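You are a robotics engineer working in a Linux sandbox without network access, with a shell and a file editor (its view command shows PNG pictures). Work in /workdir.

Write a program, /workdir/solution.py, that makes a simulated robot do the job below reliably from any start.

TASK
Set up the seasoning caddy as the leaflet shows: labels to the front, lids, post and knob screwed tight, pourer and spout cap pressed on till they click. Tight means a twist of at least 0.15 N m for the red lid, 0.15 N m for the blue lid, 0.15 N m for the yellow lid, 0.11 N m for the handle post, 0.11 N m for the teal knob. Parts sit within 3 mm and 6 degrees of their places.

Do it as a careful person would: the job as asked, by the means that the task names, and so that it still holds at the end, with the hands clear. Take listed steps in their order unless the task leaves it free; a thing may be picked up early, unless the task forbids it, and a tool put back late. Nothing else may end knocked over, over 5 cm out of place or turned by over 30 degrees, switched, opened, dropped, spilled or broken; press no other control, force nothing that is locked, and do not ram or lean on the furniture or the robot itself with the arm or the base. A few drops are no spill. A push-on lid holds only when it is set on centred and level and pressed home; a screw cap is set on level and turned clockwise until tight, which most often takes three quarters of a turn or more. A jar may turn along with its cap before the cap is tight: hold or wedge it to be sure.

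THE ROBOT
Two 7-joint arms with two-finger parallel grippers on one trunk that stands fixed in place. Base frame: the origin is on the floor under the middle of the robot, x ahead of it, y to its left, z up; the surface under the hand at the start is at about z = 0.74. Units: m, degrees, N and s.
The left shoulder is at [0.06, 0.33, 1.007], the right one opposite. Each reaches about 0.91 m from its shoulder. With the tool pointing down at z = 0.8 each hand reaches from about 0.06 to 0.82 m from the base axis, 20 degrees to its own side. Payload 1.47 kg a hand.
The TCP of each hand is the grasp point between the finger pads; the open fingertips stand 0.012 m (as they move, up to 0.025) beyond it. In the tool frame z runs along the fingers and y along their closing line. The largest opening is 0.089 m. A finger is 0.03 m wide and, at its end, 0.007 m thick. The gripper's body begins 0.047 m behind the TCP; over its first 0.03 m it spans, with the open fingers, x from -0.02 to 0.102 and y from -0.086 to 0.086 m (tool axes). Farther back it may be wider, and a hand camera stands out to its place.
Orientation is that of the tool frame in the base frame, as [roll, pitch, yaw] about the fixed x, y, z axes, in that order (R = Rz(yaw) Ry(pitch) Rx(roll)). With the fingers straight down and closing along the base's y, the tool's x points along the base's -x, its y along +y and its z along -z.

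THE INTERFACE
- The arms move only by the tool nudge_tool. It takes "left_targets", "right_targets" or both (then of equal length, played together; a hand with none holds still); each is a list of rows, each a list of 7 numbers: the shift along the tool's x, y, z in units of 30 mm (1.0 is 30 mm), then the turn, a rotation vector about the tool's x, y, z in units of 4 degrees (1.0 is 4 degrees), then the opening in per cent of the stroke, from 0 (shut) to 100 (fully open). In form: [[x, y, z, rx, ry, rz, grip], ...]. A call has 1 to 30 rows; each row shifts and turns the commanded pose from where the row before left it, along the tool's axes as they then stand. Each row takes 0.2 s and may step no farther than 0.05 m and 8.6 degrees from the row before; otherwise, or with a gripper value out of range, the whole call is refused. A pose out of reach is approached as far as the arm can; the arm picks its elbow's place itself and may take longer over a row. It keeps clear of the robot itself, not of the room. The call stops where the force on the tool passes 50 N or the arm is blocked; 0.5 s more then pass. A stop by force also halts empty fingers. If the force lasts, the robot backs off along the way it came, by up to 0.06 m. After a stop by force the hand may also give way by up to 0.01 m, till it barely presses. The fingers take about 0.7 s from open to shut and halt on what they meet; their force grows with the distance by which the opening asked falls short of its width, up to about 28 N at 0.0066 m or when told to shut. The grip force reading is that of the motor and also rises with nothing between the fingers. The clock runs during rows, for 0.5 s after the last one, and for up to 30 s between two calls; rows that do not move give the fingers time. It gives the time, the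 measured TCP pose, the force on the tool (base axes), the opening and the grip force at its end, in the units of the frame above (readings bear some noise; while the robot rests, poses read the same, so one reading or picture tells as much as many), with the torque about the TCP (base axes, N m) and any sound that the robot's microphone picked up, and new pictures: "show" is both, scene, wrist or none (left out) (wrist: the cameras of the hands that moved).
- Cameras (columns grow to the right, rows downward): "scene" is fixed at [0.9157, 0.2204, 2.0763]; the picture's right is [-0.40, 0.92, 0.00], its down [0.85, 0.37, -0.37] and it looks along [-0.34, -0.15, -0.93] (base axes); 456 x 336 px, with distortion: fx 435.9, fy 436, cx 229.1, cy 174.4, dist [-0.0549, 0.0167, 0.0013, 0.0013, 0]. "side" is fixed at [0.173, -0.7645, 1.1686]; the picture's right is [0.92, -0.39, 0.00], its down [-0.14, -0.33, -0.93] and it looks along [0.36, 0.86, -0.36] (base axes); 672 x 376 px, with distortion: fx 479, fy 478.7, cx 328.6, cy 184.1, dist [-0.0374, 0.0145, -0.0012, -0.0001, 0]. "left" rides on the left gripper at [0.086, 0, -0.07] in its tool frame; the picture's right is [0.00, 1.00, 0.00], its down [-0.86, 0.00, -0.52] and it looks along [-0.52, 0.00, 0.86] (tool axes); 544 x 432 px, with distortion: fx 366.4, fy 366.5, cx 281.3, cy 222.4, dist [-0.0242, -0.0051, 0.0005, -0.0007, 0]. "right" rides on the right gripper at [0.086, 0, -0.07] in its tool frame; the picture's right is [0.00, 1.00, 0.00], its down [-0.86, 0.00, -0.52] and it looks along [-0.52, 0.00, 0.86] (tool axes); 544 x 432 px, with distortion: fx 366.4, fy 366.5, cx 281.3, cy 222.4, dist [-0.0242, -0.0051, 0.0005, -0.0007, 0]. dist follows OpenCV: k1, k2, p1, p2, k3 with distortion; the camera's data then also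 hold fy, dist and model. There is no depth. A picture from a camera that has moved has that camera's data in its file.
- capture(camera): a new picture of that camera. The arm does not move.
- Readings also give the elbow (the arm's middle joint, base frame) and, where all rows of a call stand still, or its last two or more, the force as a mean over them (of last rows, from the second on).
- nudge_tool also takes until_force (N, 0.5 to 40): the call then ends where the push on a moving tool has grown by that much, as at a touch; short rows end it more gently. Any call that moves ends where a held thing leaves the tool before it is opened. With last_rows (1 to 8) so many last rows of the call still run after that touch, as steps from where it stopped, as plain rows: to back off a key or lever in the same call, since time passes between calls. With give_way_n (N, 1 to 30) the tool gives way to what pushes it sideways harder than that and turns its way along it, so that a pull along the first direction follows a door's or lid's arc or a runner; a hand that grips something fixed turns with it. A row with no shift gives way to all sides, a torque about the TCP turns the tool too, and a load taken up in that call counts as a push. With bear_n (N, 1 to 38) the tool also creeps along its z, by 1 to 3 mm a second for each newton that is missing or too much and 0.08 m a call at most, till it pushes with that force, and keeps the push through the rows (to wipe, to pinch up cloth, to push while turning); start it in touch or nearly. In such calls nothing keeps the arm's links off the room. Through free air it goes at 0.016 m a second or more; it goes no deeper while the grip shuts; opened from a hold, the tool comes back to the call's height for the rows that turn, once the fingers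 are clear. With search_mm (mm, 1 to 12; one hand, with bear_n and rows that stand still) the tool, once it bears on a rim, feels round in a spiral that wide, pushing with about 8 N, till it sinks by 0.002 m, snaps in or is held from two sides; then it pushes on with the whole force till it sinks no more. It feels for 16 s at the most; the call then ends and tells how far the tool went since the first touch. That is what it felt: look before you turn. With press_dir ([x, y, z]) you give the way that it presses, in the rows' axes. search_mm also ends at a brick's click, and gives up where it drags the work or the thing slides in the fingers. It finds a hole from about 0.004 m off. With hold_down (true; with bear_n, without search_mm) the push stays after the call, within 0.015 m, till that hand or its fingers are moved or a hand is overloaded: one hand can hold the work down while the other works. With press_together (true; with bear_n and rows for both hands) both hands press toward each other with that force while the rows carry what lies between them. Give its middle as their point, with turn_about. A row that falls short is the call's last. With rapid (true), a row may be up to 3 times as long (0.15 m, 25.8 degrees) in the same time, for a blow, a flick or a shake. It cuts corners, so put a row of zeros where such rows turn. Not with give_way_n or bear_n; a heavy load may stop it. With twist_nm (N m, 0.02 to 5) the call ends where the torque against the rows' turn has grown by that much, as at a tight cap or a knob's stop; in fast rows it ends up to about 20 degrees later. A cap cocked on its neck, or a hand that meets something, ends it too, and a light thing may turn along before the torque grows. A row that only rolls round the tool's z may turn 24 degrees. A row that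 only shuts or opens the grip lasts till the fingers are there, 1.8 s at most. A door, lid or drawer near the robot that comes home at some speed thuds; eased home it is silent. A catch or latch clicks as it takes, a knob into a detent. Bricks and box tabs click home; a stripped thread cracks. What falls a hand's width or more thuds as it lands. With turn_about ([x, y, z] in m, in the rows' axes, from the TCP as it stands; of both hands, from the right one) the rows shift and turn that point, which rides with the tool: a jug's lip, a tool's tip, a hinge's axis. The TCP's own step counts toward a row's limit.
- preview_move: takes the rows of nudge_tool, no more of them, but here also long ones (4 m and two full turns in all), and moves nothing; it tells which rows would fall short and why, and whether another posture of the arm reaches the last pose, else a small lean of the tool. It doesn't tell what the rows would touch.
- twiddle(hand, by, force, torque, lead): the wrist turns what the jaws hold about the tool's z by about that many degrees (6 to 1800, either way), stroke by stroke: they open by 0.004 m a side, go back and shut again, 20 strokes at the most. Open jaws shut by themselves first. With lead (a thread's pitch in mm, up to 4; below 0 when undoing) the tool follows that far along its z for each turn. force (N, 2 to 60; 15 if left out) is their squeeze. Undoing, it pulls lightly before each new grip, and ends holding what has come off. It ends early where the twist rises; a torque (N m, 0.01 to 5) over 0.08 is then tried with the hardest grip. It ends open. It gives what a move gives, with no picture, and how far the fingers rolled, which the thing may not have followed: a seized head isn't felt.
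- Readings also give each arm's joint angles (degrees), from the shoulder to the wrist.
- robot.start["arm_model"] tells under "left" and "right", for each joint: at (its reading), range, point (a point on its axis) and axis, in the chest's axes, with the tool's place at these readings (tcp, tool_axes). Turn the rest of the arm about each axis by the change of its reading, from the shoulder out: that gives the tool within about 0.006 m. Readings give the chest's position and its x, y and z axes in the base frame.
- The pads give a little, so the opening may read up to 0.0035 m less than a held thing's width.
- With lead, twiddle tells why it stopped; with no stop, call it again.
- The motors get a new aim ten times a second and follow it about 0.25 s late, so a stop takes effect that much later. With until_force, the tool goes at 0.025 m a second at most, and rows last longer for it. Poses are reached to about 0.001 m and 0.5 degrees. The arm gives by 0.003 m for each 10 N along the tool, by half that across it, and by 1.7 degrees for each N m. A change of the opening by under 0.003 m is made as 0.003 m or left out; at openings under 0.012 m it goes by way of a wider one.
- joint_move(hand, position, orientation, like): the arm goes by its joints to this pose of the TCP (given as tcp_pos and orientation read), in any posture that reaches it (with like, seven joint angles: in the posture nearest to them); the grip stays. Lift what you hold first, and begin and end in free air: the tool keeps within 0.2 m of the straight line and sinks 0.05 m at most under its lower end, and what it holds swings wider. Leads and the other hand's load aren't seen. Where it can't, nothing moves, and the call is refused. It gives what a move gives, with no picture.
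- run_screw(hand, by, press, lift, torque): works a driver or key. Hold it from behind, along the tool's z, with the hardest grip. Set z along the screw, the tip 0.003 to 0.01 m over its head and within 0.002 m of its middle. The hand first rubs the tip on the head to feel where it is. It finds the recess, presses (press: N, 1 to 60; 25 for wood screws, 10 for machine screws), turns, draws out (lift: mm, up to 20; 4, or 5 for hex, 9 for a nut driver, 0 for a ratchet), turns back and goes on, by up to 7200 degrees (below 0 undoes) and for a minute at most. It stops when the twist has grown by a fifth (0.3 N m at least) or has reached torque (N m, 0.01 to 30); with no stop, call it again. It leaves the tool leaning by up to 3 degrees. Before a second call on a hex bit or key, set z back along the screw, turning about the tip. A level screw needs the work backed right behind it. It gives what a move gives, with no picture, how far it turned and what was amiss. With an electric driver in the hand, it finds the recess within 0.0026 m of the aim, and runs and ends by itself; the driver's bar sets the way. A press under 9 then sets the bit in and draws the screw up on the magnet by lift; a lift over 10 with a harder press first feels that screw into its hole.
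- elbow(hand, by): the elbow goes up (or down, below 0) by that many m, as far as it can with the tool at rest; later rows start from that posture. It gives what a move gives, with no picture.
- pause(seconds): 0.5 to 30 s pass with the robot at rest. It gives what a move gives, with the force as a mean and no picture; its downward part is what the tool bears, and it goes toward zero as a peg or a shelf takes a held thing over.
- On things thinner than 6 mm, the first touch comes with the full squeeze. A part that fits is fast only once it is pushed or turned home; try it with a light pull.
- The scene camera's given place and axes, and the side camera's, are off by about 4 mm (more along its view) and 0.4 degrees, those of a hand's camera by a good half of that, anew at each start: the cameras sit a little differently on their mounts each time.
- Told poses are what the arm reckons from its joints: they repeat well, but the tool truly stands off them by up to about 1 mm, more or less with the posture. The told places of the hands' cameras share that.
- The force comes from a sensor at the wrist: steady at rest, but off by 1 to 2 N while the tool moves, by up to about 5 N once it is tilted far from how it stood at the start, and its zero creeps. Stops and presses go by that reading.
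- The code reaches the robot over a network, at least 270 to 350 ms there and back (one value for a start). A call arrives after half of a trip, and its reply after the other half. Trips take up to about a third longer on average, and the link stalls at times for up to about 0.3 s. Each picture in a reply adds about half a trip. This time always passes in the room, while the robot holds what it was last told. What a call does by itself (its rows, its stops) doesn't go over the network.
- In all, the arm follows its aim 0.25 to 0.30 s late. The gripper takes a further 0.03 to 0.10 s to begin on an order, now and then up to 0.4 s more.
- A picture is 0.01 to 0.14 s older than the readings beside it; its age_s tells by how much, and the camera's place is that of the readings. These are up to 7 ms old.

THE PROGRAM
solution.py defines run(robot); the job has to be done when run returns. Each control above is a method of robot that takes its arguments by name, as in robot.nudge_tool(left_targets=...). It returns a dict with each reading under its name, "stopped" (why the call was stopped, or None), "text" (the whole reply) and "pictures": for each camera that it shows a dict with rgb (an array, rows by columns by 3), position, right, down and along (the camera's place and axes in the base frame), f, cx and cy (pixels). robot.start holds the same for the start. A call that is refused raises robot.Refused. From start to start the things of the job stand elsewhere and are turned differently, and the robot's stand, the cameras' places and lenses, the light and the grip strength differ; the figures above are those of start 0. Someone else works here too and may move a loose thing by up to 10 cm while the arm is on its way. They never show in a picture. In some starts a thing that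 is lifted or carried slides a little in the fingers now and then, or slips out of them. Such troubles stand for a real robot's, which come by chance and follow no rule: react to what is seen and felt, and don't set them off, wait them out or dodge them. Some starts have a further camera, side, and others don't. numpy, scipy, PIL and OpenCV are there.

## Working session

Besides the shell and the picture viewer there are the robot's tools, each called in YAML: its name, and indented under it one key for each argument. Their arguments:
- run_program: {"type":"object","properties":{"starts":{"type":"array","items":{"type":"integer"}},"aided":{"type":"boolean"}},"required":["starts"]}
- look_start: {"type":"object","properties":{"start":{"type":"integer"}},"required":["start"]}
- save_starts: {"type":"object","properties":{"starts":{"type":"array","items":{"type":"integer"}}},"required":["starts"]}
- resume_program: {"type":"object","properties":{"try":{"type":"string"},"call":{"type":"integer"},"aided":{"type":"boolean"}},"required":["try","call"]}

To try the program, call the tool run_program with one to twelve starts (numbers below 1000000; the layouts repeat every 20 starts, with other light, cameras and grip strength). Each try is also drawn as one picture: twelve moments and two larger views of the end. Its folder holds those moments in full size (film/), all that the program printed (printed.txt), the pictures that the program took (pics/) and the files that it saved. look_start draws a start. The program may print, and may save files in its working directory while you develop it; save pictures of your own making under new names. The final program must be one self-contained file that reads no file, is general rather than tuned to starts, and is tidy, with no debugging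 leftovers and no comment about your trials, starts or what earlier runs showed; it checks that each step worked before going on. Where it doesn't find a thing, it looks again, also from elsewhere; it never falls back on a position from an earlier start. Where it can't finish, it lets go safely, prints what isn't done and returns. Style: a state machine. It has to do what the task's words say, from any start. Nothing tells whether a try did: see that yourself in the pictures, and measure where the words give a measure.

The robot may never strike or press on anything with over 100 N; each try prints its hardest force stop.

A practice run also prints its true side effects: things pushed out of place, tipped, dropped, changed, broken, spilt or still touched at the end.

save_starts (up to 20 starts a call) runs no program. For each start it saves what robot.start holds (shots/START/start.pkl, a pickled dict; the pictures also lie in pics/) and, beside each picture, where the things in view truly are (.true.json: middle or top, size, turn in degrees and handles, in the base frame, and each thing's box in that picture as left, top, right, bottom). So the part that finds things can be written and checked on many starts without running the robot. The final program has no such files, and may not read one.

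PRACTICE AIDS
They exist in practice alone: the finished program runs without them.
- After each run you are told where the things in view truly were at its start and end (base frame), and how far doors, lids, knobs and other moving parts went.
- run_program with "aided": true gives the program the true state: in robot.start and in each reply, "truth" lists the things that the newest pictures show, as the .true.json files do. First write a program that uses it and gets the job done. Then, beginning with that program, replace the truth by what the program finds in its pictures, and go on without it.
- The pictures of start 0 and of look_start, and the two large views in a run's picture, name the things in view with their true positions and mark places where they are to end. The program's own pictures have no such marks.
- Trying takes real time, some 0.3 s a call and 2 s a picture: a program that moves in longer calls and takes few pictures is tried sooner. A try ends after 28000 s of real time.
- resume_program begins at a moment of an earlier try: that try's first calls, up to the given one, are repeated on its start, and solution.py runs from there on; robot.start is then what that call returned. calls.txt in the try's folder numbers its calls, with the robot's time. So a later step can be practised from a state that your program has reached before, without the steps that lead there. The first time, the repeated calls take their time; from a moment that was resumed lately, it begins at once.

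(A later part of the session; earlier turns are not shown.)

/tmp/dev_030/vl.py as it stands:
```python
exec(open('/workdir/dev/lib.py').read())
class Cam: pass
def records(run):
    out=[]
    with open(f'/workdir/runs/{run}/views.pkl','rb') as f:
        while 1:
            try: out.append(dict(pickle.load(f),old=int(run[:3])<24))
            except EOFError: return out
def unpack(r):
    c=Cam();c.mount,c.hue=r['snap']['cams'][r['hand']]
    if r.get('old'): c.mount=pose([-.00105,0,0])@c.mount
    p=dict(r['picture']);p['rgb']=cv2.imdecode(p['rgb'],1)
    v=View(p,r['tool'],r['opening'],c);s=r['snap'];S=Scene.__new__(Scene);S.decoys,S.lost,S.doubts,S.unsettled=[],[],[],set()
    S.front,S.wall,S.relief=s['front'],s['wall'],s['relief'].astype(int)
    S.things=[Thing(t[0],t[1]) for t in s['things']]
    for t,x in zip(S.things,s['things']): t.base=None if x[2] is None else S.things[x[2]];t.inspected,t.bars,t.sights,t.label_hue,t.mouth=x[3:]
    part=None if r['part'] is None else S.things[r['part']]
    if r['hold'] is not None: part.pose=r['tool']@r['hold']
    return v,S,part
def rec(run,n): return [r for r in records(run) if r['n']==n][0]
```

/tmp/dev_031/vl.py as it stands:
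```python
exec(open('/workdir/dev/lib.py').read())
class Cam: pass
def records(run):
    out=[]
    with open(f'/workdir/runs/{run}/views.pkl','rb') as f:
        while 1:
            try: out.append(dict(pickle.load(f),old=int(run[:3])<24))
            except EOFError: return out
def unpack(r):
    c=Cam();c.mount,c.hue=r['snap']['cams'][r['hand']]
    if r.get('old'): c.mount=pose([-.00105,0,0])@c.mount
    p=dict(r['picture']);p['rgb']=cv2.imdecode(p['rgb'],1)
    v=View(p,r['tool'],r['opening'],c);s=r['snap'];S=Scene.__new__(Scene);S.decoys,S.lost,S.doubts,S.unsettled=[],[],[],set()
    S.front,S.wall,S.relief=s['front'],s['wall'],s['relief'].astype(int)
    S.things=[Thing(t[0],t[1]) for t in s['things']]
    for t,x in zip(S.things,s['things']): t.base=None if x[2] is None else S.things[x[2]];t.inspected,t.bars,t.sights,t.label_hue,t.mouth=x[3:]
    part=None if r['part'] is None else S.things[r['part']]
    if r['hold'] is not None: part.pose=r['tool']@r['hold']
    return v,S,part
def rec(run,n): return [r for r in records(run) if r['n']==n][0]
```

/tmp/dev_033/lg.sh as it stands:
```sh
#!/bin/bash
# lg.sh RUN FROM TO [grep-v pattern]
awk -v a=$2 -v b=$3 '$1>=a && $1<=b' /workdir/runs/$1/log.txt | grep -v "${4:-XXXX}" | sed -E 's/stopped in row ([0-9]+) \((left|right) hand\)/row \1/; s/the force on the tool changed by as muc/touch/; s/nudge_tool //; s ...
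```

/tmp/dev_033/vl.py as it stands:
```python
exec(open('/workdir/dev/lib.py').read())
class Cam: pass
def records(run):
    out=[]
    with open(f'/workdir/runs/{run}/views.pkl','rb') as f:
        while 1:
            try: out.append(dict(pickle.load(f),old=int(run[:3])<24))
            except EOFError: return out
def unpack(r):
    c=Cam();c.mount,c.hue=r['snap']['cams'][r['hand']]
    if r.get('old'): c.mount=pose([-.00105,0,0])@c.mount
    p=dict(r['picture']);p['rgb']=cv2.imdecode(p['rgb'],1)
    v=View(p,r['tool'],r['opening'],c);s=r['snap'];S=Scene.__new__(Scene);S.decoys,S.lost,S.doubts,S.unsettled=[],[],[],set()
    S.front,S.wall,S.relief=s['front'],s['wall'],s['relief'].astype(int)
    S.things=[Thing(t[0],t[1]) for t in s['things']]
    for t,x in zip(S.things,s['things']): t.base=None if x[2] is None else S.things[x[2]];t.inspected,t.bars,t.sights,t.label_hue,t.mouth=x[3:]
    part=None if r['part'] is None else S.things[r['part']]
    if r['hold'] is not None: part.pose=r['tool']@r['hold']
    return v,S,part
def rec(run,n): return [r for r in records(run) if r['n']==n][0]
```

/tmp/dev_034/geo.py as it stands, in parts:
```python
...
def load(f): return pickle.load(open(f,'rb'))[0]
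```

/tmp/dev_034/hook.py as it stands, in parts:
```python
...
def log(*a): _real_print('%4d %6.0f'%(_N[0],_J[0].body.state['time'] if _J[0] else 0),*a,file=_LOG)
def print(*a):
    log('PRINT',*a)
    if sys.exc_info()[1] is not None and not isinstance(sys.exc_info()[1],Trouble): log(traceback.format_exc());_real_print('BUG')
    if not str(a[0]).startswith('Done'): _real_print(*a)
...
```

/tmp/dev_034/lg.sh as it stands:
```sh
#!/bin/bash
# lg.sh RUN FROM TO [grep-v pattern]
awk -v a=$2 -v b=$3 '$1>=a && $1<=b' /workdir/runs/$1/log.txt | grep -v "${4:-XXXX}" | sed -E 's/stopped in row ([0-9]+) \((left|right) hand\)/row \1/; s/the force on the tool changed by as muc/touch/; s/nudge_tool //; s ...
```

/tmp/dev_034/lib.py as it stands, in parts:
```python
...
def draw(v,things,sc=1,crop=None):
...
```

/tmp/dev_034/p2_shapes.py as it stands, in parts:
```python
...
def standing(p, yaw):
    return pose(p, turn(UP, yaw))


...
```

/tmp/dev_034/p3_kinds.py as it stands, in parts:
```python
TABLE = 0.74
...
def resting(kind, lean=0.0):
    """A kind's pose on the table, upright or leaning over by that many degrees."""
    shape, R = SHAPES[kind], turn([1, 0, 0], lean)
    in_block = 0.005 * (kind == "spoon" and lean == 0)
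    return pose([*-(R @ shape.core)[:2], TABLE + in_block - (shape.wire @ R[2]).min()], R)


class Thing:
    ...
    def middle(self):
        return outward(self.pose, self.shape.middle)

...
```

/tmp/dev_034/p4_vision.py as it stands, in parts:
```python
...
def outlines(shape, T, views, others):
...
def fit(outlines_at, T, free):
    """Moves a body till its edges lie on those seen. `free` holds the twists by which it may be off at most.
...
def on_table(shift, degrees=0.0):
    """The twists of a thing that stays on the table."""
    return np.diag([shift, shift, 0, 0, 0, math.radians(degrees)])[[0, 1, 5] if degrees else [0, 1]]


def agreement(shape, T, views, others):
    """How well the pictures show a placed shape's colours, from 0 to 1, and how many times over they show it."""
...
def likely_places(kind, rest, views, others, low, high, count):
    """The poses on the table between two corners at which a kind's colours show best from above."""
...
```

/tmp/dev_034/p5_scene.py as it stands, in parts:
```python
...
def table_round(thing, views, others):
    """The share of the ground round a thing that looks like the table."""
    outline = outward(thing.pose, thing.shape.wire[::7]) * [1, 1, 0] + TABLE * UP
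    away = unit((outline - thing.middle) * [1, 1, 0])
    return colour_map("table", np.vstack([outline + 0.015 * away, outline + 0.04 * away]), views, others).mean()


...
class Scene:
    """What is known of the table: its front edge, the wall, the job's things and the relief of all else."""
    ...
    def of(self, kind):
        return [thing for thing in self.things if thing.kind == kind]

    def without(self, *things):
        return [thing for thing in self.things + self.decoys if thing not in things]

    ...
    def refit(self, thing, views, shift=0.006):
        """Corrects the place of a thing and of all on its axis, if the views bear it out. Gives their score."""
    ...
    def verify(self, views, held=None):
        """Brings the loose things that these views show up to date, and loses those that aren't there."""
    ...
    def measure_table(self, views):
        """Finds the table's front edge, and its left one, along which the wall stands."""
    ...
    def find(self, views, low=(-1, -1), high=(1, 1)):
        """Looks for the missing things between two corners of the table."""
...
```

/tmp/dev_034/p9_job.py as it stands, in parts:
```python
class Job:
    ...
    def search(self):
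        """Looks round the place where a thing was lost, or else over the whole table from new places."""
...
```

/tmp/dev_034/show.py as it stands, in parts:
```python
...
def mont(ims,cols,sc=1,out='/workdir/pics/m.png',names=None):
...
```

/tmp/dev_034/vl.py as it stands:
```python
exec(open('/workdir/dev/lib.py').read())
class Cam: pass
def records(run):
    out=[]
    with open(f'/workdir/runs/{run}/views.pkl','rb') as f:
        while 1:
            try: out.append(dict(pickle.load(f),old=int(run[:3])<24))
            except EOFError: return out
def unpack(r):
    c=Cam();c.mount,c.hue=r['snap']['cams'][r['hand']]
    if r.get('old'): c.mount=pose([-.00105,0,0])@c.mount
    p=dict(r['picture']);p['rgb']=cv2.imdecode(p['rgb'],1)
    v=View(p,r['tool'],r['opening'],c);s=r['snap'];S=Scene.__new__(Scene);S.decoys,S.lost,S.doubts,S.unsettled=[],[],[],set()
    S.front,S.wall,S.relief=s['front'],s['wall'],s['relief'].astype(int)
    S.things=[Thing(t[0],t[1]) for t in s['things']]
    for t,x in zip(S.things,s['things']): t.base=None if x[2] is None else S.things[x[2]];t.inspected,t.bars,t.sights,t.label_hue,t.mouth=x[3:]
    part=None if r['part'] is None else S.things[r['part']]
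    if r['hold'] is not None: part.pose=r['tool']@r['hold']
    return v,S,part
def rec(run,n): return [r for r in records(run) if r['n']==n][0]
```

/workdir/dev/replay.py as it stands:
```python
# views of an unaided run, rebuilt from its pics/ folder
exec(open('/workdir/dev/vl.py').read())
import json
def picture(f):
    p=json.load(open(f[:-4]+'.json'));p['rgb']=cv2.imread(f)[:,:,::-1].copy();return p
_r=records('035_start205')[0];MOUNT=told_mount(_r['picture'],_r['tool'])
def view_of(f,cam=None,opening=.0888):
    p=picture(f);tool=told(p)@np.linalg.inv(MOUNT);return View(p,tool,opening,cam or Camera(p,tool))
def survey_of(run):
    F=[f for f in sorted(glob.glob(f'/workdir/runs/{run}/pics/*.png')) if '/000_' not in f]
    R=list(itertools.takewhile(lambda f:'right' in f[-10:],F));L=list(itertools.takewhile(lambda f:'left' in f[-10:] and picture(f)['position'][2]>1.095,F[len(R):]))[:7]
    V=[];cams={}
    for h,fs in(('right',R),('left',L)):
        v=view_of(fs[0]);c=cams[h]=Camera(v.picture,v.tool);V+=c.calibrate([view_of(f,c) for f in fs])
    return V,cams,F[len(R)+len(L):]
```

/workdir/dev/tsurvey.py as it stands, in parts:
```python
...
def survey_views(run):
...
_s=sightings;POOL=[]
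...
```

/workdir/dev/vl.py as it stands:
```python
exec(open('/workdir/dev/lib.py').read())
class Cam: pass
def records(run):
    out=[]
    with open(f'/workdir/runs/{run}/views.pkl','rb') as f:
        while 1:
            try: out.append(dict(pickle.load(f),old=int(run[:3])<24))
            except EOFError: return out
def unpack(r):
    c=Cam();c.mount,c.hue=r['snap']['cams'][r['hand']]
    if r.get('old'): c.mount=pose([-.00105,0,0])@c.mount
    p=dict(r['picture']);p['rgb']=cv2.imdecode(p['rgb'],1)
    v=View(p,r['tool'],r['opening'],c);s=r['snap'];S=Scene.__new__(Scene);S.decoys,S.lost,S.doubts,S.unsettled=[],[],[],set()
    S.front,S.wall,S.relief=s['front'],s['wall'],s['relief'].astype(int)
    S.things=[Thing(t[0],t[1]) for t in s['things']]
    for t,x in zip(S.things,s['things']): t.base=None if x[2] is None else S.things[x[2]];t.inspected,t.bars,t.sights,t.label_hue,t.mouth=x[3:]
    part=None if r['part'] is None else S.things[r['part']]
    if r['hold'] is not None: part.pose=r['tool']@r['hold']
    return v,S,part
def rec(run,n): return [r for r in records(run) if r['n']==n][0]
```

```bash
cd /workdir; export OMP_NUM_THREADS=1 OPENBLAS_NUM_THREADS=1; cat > /tmp/t5.py <<'E'
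exec(open('/workdir/dev/replay.py').read())
V,cams,rest=survey_of('034_start205')
S=Scene();S.measure_table(V);S.find(V);S.verify(V)
post=S.of('post')[0];oth=[t for t in S.things if t.kind=='caddy']
for likely,T in likely_places('post',resting('post'),V,oth,[.36,-.5],[.8,.5],3):
    T2,sup=fit(lambda at:outlines(post.shape,at,V,oth),T,on_table(.007))
    print(T[:2,3],T2[:2,3].round(3)*1e3,'likely %.2f support %.2f agree %.2f shown %.2f table %.2f'%(likely,sup,*agreement(post.shape,T2,V,oth),table_round(Thing('post',T2),V,oth)))
print('survey refit',S.refit(post,V))
for n in (495,497,508,512,516,518):
    v=view_of(f'runs/034_start205/pics/{n}_right.png',cams['right'],.0888 if n in(508,512) else .0425)
    s=S.refit(post,[v]);print(n,'%.2f'%s,post.middle*1e3,agreement(post.shape,post.pose,[v],S.without(post)))
E
python3 /tmp/t5.py; tail -8 /tmp/sv0.txt
```

```text
[ 0.68 -0.02] [687. -16.] likely 0.43 support 0.32 agree 0.96 shown 0.42 table 0.13
[ 0.5  -0.23] [ 498. -229.] likely 0.40 support 0.17 agree 0.74 shown 0.29 table 0.44
[ 0.47 -0.25] [ 466. -245.] likely 0.35 support 0.15 agree 0.59 shown 0.40 table 0.32
survey refit 0.3527643718556512
495 0.31 [ 497.71 -228.82  811.  ] (np.float64(0.6998863631699599), np.float64(0.14333483671438707))
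497 0.29 [ 504.26 -234.78  811.  ] (np.float64(0.4765965177206857), np.float64(0.15285888496437922))
508 0.23 [ 504.26 -234.78  811.  ] (np.float64(0.36278678663806285), np.float64(0.1242058670976975))
512 0.24 [ 504.26 -234.78  811.  ] (np.float64(0.39451590806437686), np.float64(0.21022434409380583))
516 0.24 [ 504.26 -234.78  811.  ] (np.float64(0.42274775836839307), np.float64(0.22477152300818526))
518 0.28 [ 504.26 -234.78  811.  ] (np.float64(0.43566074831773), np.float64(0.20020692373949014))
032_start110 [] cruet 0.37/0.17 spoon 0.45/0.36
033_start112 [] cruet 0.38/0.18 spoon 0.39/0.29
033_start114 [] cap 0.54/0.41 cruet 0.38/0.16
033_start116 [] 
033_start118 [] 
033_start124 [] spoon 0.50/0.39
033_start144 [] cruet 0.40/0.20 spoon 0.48/0.36
035_start205 [] cruet 0.39/0.19 pepper 0.27/0.17 post 0.38/0.38 spoon 0.43/0.32
```

```bash
cd /workdir; export OMP_NUM_THREADS=1 OPENBLAS_NUM_THREADS=1; cat > /tmp/t6.py <<'E'
sys_argv=__import__('sys').argv;__name__='x';exec(open('/workdir/dev/tsurvey.py').read())
ims=[];names=[]
for run in sys_argv[1:]:
    V,T=survey_views(run);S=Scene();S.measure_table(V);c=[t for t in T if t['kind']=='caddy'][0]
    oth=[Thing('caddy',standing([*c['centre'][:2],TABLE],c['yaw']))]
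    for kind in('cap',):
      for s,t in sorted(_s(kind,(0,90),V,oth,[S.front-.01,-.5],[.8,S.wall-.02],3),key=lambda x:-x[0])[:4]:
        e=min(np.linalg.norm(t.middle-x['centre']) for x in T if x['kind']==kind)
        sup=fit(lambda at:outlines(t.shape,at,V,oth),t.pose,on_table(.001))[1]
        print(run,kind,'%.2f'%s,t.middle[:2],'err %.0f'%(e*1e3),'dist %.2f'%np.linalg.norm(t.middle-c['centre']),'sup %.2f'%sup,'ag %.2f'%agreement(t.shape,t.pose,V,oth)[0],'tab %.2f'%table_round(t,V,oth),t.lies)
        v=max(V,key=lambda v:agreement(t.shape,t.pose,[v],oth)[1]);ims.append(draw(v,[t],2,(t,190)));names.append('%s %.2f'%(run[-3:],s))
mont(ims,8,names=names)
E
python3 /tmp/t6.py 029_start51 029_start56 029_start59 033_start117 033_start114 030_start68
```

```text
029_start51 cap 0.49 [ 0.26 -0.08] err 5 dist 0.26 sup 0.25 ag 0.69 tab 0.84 False
029_start51 cap 0.45 [ 0.26 -0.08] err 6 dist 0.26 sup 0.27 ag 0.45 tab 0.89 True
029_start51 cap 0.45 [ 0.19 -0.31] err 229 dist 0.45 sup 0.21 ag 0.89 tab 0.29 True
029_start51 cap 0.36 [0.19 0.43] err 522 dist 0.52 sup 0.16 ag 0.76 tab 0.26 True
029_start56 cap 0.55 [ 0.4  -0.25] err 1 dist 0.24 sup 0.46 ag 0.54 tab 0.80 False
029_start56 cap 0.44 [0.19 0.42] err 711 dist 0.55 sup 0.27 ag 0.79 tab 0.26 True
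029_start56 cap 0.40 [ 0.4  -0.25] err 3 dist 0.24 sup 0.28 ag 0.28 tab 0.81 True
029_start56 cap 0.30 [ 0.2  -0.36] err 222 dist 0.44 sup 0.16 ag 0.40 tab 0.29 False
029_start59 cap 0.54 [0.33 0.04] err 1 dist 0.17 sup 0.41 ag 0.66 tab 0.65 False
029_start59 cap 0.49 [0.33 0.04] err 3 dist 0.17 sup 0.26 ag 0.59 tab 0.81 True
029_start59 cap 0.43 [ 0.19 -0.34] err 406 dist 0.52 sup 0.26 ag 0.63 tab 0.55 True
029_start59 cap 0.36 [0.8  0.23] err 509 dist 0.34 sup 0.33 ag 0.29 tab 0.29 True
033_start117 cap 0.46 [ 0.46 -0.1 ] err 1 dist 0.22 sup 0.31 ag 0.43 tab 0.80 True
033_start117 cap 0.44 [ 0.46 -0.1 ] err 2 dist 0.22 sup 0.26 ag 0.62 tab 0.81 False
033_start117 cap 0.36 [ 0.34 -0.1 ] err 118 dist 0.32 sup 0.20 ag 0.51 tab 0.35 True
033_start117 cap 0.33 [ 0.57 -0.49] err 412 dist 0.51 sup 0.31 ag 0.22 tab 0.44 True
033_start114 cap 0.54 [ 0.25 -0.08] err 4 dist 0.27 sup 0.30 ag 0.81 tab 0.80 False
033_start114 cap 0.49 [ 0.25 -0.08] err 4 dist 0.27 sup 0.30 ag 0.50 tab 0.65 True
033_start114 cap 0.41 [ 0.19 -0.32] err 247 dist 0.46 sup 0.23 ag 0.65 tab 0.58 True
033_start114 cap 0.40 [ 0.19 -0.26] err 184 dist 0.41 sup 0.22 ag 0.72 tab 0.29 True
030_start68 cap 0.56 [ 0.38 -0.21] err 2 dist 0.32 sup 0.44 ag 0.57 tab 0.85 False
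030_start68 cap 0.42 [ 0.38 -0.21] err 3 dist 0.32 sup 0.27 ag 0.37 tab 0.86 True
030_start68 cap 0.41 [ 0.19 -0.35] err 232 dist 0.53 sup 0.20 ag 0.82 tab 0.28 True
030_start68 cap 0.40 [0.19 0.43] err 665 dist 0.45 sup 0.20 ag 0.66 tab 0.56 True
```

View /workdir/pics/m.png

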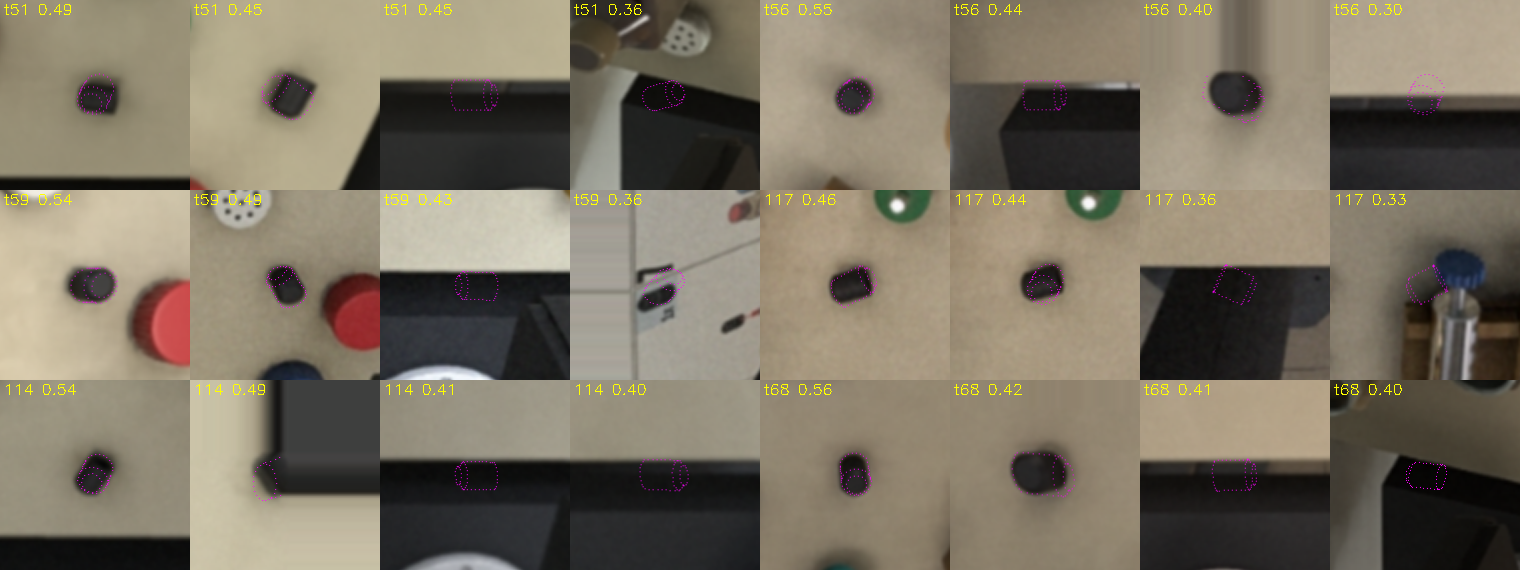

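```bash
cd /workdir; export OMP_NUM_THREADS=1 OPENBLAS_NUM_THREADS=1; python3 - <<'E'
import glob,json,cv2,sys,numpy as np
sys.path.insert(0,'dev');from show import mont
for s in(206,208):
    F=sorted(glob.glob(f'runs/034_start{s}/pics/*.png'))
    print(' '.join(f.split('/')[-1][:-4].replace('_right','r').replace('_left','l')+'%s'%np.round(json.load(open(f[:-4]+'.json'))['position'],3) for f in F[-42:-8]).replace('  ',' '))
E
```

```text
494l[ 0.446 -0.095 1.006] 499l[ 0.445 -0.096 0.925] 501l[ 0.444 -0.096 1.006] 506l[0.733 0.011 0.999] 511l[0.732 0.01 0.98 ] 514l[0.736 0.008 0.978] 522l[0.731 0.011 0.999] 526l[0.734 0.011 0.976] 529l[0.728 0.014 0.975] 536l[ 0.446 -0.096 0.955] 540l[ 0.446 -0.095 1.006] 545l[ 0.441 -0.01  1.031] 550l[ 0.585 -0.035 0.894] 557r[ 0.446 -0.099 1.08 ] 559r[ 0.446 -0.1  0.93 ] 563r[ 0.447 -0.099 0.878] 565r[ 0.447 -0.099 0.93 ] 569r[0.544 0.06 0.904] 573r[0.544 0.059 0.959] 582l[ 0.444 -0.097 1.04 ] 584l[ 0.444 -0.098 1.005] 588l[ 0.446 -0.097 0.925] 590l[ 0.446 -0.098 1.006] 594l[ 0.66 -0.036 0.998] 635r[ 0.664 -0.222 1.04 ] 637r[ 0.665 -0.222 0.896] 641r[ 0.663 -0.223 0.839] 643r[ 0.663 -0.223 0.894] 647r[0.512 0.037 0.87 ] 651r[0.513 0.037 0.898] 659l[ 0.446 -0.096 1.04 ] 663l[ 0.447 -0.095 0.894] 668l[ 0.447 -0.095 0.838] 670l[ 0.447 -0.095 0.895]
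415r[ 0.455 -0.116 1.04 ] 417r[ 0.454 -0.116 1.019] 430r[ 0.381 -0.209 0.962] 434r[ 0.451 -0.331 0.893] 438r[ 0.466 -0.208 1.04 ] 440r[ 0.466 -0.208 0.887] 444r[ 0.466 -0.208 0.84 ] 447r[ 0.466 -0.209 0.888] 451r[0.52 0.036 1.019] 459r[ 0.453 -0.116 1.04 ] 461r[ 0.454 -0.116 1.028] 473r[ 0.499 -0.299 1.041] 476r[ 0.5  -0.299 1.006] 480r[ 0.499 -0.298 0.926] 482r[ 0.499 -0.298 1.007] 488r[0.536 0.008 1.004] 495r[0.537 0.012 0.994] 499r[0.535 0.018 0.99 ] 506r[0.536 0.011 0.999] 510r[0.537 0.011 0.991] 513r[0.539 0.015 0.988] 520r[ 0.409 -0.024 0.956] 525r[ 0.409 -0.024 1.007] 530r[0.343 0.03 1.083] 534r[ 0.421 -0.1  0.953] 541l[ 0.423 -0.02  1.039] 543l[ 0.423 -0.021 1.006] 547l[ 0.421 -0.021 0.925] 549l[ 0.422 -0.021 1.006] 555l[0.568 0.038 1.  ] 573l[ 0.3  -0.162 1.04 ] 575l[ 0.254 -0.273 0.893] 579l[ 0.252 -0.273 0.839] 581l[ 0.252 -0.273 0.896]
```

```bash
cd /workdir; export OMP_NUM_THREADS=1 OPENBLAS_NUM_THREADS=1; python3 - <<'E'
import glob,json,cv2,sys,numpy as np
sys.path.insert(0,'dev');from show import mont
ims=[];names=[]
for s,h,N in((206,'left',(499,501,506,511,514,522,526,594)),(208,'right',(480,482,488,495,499,506,510,513))):
    for n in N:
        f=f'runs/034_start{s}/pics/{n}_{h}.png';ims.append(cv2.imread(f)[60:420,180:380,::-1]);names.append('%d z%.3f'%(n,json.load(open(f[:-4]+'.json'))['position'][2]))
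mont(ims,8,1,names=names)
E
```

```text
(no output)
```

View /workdir/pics/m.png

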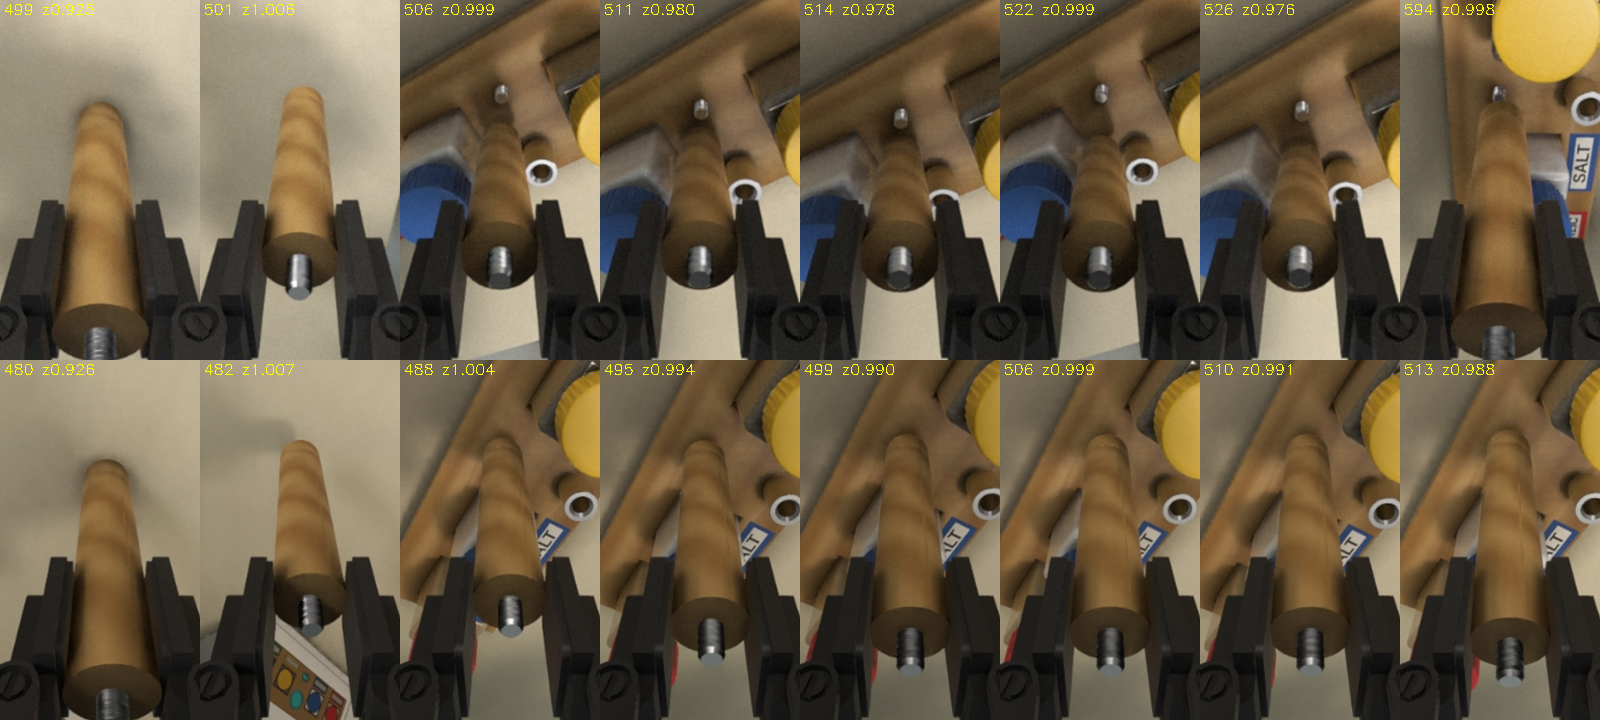

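```bash
cd /workdir; export OMP_NUM_THREADS=1 OPENBLAS_NUM_THREADS=1; dev/lg.sh 035_start206 58 80 | grep -v refit; cat dev/tslide.py dev/slides.py; grep -h "hold off" runs/029_*/log.txt runs/03[2-5]_*/log.txt | awk '{for(i=1;i<=NF;i++) if($i=="off") o=$(i+1)} o>2.5' | wc -l; python3 - <<'E'
import glob,re,numpy as np
for f in sorted(glob.glob('/workdir/runs/029_*/log.txt')+glob.glob('/workdir/runs/03[2-5]_*/log.txt')):
    st=''
    for l in open(f):
        m=re.match(r'\s*\d+\s+\d+ (\w+) (\w+)',l)
        if m and m[1] in('grasp','seat','set_down','feel_in','hand_over'): st=m[1]+' '+m[2]
        m=re.search(r'hold off (\S+) .*err \[(.*?)\](.*)',l)
        if m:
            e=np.array(m[2].split(),float)
            if float(m[1])>10 or np.abs(e).max()>4: print(f[14:-8],l.split()[0],st,'off',m[1],e,m[3][:16])
E
```

```text
 68 151 {'until_force': 4.0} z 0.8549 op 0.0428 F [-0. 0. 0.]
 68 151 grasp post right
 72 157 hold off 0.0 x -0.9 z 115.4 err [-0.8 0.7 -0.4]
 72 157 carry post right
 75 165 set_down post right tilt 0 yaw -27 q [36. 26. 2. 96. -1. 58. 66.]
 76 166 hold off 0.0 x -0.9 z 115.4 err [-1.6 1. -0.5] tilt 0.1/0.0
 77 169 {'until_force': 4.0} row 12: the force on the tool changed by as mu z 0.8554 op 0.0244 F [0. 0. 0.]
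 79 173 MISS [-1.3 -0.3 -0.1]
exec(open('/workdir/dev/slides.py').read().split("if __name__")[0])
C=pickle.load(open('/workdir/data/holdcases.pkl','rb'))[int(sys.argv[1])::2];n=0
for run,g,later in C:
    v,S,p=unpack(g);k=p.kind
    if k=='spoon': continue
    hold=np.linalg.solve(v.tool,p.pose);hold[1,3]-=outward(hold,GRIPS[k][1]/1000*UP)[1]
    E=imprint(p.shape,v.tool@hold,v,S.without(p));p0,_=in_tool(g,k,v.tool[:3,3])
    if p0 is None or E is None: print(run,k,'none');continue
    m0=outward(hold,p.shape.middle)
    for r in later:
        v,S,p=unpack(r);p.pose=v.tool@hold;t,tilt=in_tool(r,p.kind,v.tool[:3,3])
        T=sight_slide(p,E,v,S.without(p));hold=np.linalg.solve(v.tool,T);est=(outward(hold,p.shape.middle)-m0)*1e3;n+=1
        if t is None: continue
        tr=(t-p0)*1e3
        if np.linalg.norm(est)>.8 or np.linalg.norm(tr)>3: print(run,k,r['n'],'est',est.round(1),'tilt %.1f'%tilt_of(T),'true',tr.round(1),tilt,flush=True)
print(n)
exec(open('/workdir/dev/vl.py').read())
def hold_cases(pats):
    "(run, grasp record, later records with the same hold)"
    for d in sorted(sum((glob.glob('/workdir/runs/'+p) for p in pats),[])):
        run=os.path.basename(d);g=None;later=[]
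        for r in records(run)+[dict(state='grasp',hold=None)]:
            if r['state']=='grasp' and r['hold'] is None:
                if g and later: yield run,g,later
                g,later=r,[]
            elif g and r['hold'] is not None and r['hand']==g['hand']: later.append(r)
def in_tool(r,kind,near):
    c=[x for x in r['truth'] if x['kind']==kind]
    if not c: return None,0
    x=min(c,key=lambda x:np.linalg.norm(near-x['centre']));return inward(r['tool'],np.array(x['centre'])),x['tilt']
if __name__=='__main__':
  n=0
  for run,g,later in hold_cases(sys.argv[1:]):
    k=g['snap']['things'][g['part']][0];p0,t0=in_tool(g,k,g['tool'][:3,3]);n+=1
    if p0 is None: continue
    out=[]
    for r in later[:4]:
        p,t=in_tool(r,k,r['tool'][:3,3])
        if p is not None: out.append((r['n'],(p-p0)*1e3,t,r['opening']-g['opening']))
    if out and max(np.linalg.norm(o[1]) for o in out)>2.2: print(run,k,g['n'],' | '.join('%d %s t%d w%.1f'%(o[0],o[1].round(0),o[2],o[3]*1e3) for o in out))
  print(n)
19
029_start59 393 grasp sifter off 0.0 [-152.9 -420.7  -16.5]  tilt 90.0/0.0 d
029_start59 398 seat sifter off 0.0 [-0.3 69.4 38.4]  tilt 0.5/0.0 dy
029_start59 402 seat sifter off 0.0 [ 1.3 70.6 13.3]  tilt 0.2/0.0 dy
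029_start59 405 feel_in sifter off 0.0 [-2.2 75.5 12.8]  tilt 0.5/0.0 dy
029_start59 412 seat sifter off 0.0 [ 1.1 70.4 38. ]  tilt 0.2/0.0 dy
029_start59 416 seat sifter off 0.0 [ 1.4 69.9 12.9]  tilt 0.2/0.0 dy
029_start59 419 feel_in sifter off 0.0 [ 0.6 75.3 12.6]  tilt 0.8/0.0 dy
029_start59 427 set_down sifter off 3.1 [-153.8 -421.3  -45.4]  tilt 90.8/0.0 d
029_start59 431 set_down sifter off 0.0 [-152.6 -420.2  -40.5]  tilt 89.7/0.0 d
032_start104 718 grasp spoon off 102.0 [-8.9 -0.1 -8. ]  tilt 2.3/108.0 
032_start107 158 set_down salt off 0.0 [ 1.8 -0.7 -7.5]  tilt 0.1/3.0 dy
033_start124 541 seat spoon off 12.3 [10.4  4.4 -9.6]  tilt 1.0/5.0 dy
033_start124 545 seat spoon off 0.0 [10.6  4.9 -9.2]  tilt 0.3/6.0 dy
035_start208 71 grasp post off 0.0 [ 0.6 -1.8 22.3]  tilt 0.0/1.0 dy
035_start208 75 seat post off 0.0 [ 1.5 -1.  22.9]  tilt 0.1/1.0 dy
035_start208 79 seat post off 23.1 [ 1.5 -0.9 -0.5]  tilt 0.1/0.0 dy
```

```bash
cd /workdir; ls; cat build.sh; wc -l dev/p*.py; ls /tmp/sol_034.py /tmp/dev_034
```

```text
__pycache__
build.sh
data
dev
pics
runs
shots
solution.py
start0
tab.py
#!/bin/bash
# build.sh            -> final program ; build.sh dev [STOPKIND] [snapfile] -> with the debugging hook
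cd /workdir; cat dev/p[0-9]_*.py > solution.py
if [ "$1" = dev ]; then python3 - "$2" "$3" >> solution.py <<'P'
import sys,pickle,base64,zlib,os
stop,snap=sys.argv[1:3]
print('\nSTOP=%r'%(stop if stop!='-' else ''))
print('DROPP=%r'%os.environ.get('DROP','0'));print('ONLY=%r'%os.environ.get('ONLY',''));print('FALL=%r'%os.environ.get('FALL',''))
if snap:
    d=os.path.dirname(snap);n=d.split('start')[-1]
    import glob
    st=pickle.load(open(sorted(glob.glob('/workdir/runs/*_start%s/start.pkl'%n))[-1],'rb'))
    print('SNAP=%r'%base64.b64encode(zlib.compress(pickle.dumps((pickle.load(open(snap,'rb')),st)))).decode())
else: print('SNAP=None')
P
cat dev/hook.py >> solution.py; fi
python3 -m py_compile solution.py && wc -l solution.py
   159 dev/p1_kin.py
   177 dev/p2_shapes.py
   108 dev/p3_kinds.py
   321 dev/p4_vision.py
   401 dev/p5_scene.py
   320 dev/p6_plan.py
   246 dev/p7_body.py
    26 dev/p8_steps.py
   533 dev/p9_job.py
  2291 total
/tmp/sol_034.py

/tmp/dev_034:
base0.py
bowlset.py
cadfit.py
cands.py
data.py
dims.py
dims2.py
drops.py
dropset.py
ed.py
ex.py
fingers.py
geo.py
holds.py
hook.py
kin0.py
labelset.py
lg.sh
lib.py
mkdata.py
mont.py
p1_kin.py
p2_shapes.py
p3_kinds.py
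p4_vision.py
p5_scene.py
p6_plan.py
p7_body.py
p8_steps.py
p9_job.py
seats.py
show.py
slides.py
sph.py
spoonset.py
survey0.py
t1.py
t2.py
t3.py
t4.py
tbowl.py
tcap.py
tdrop.py
tfind.py
tplan.py
truth.py
tsift.py
tslide.py
tspoon.py
tswap.py
vl.py
x1.py
```

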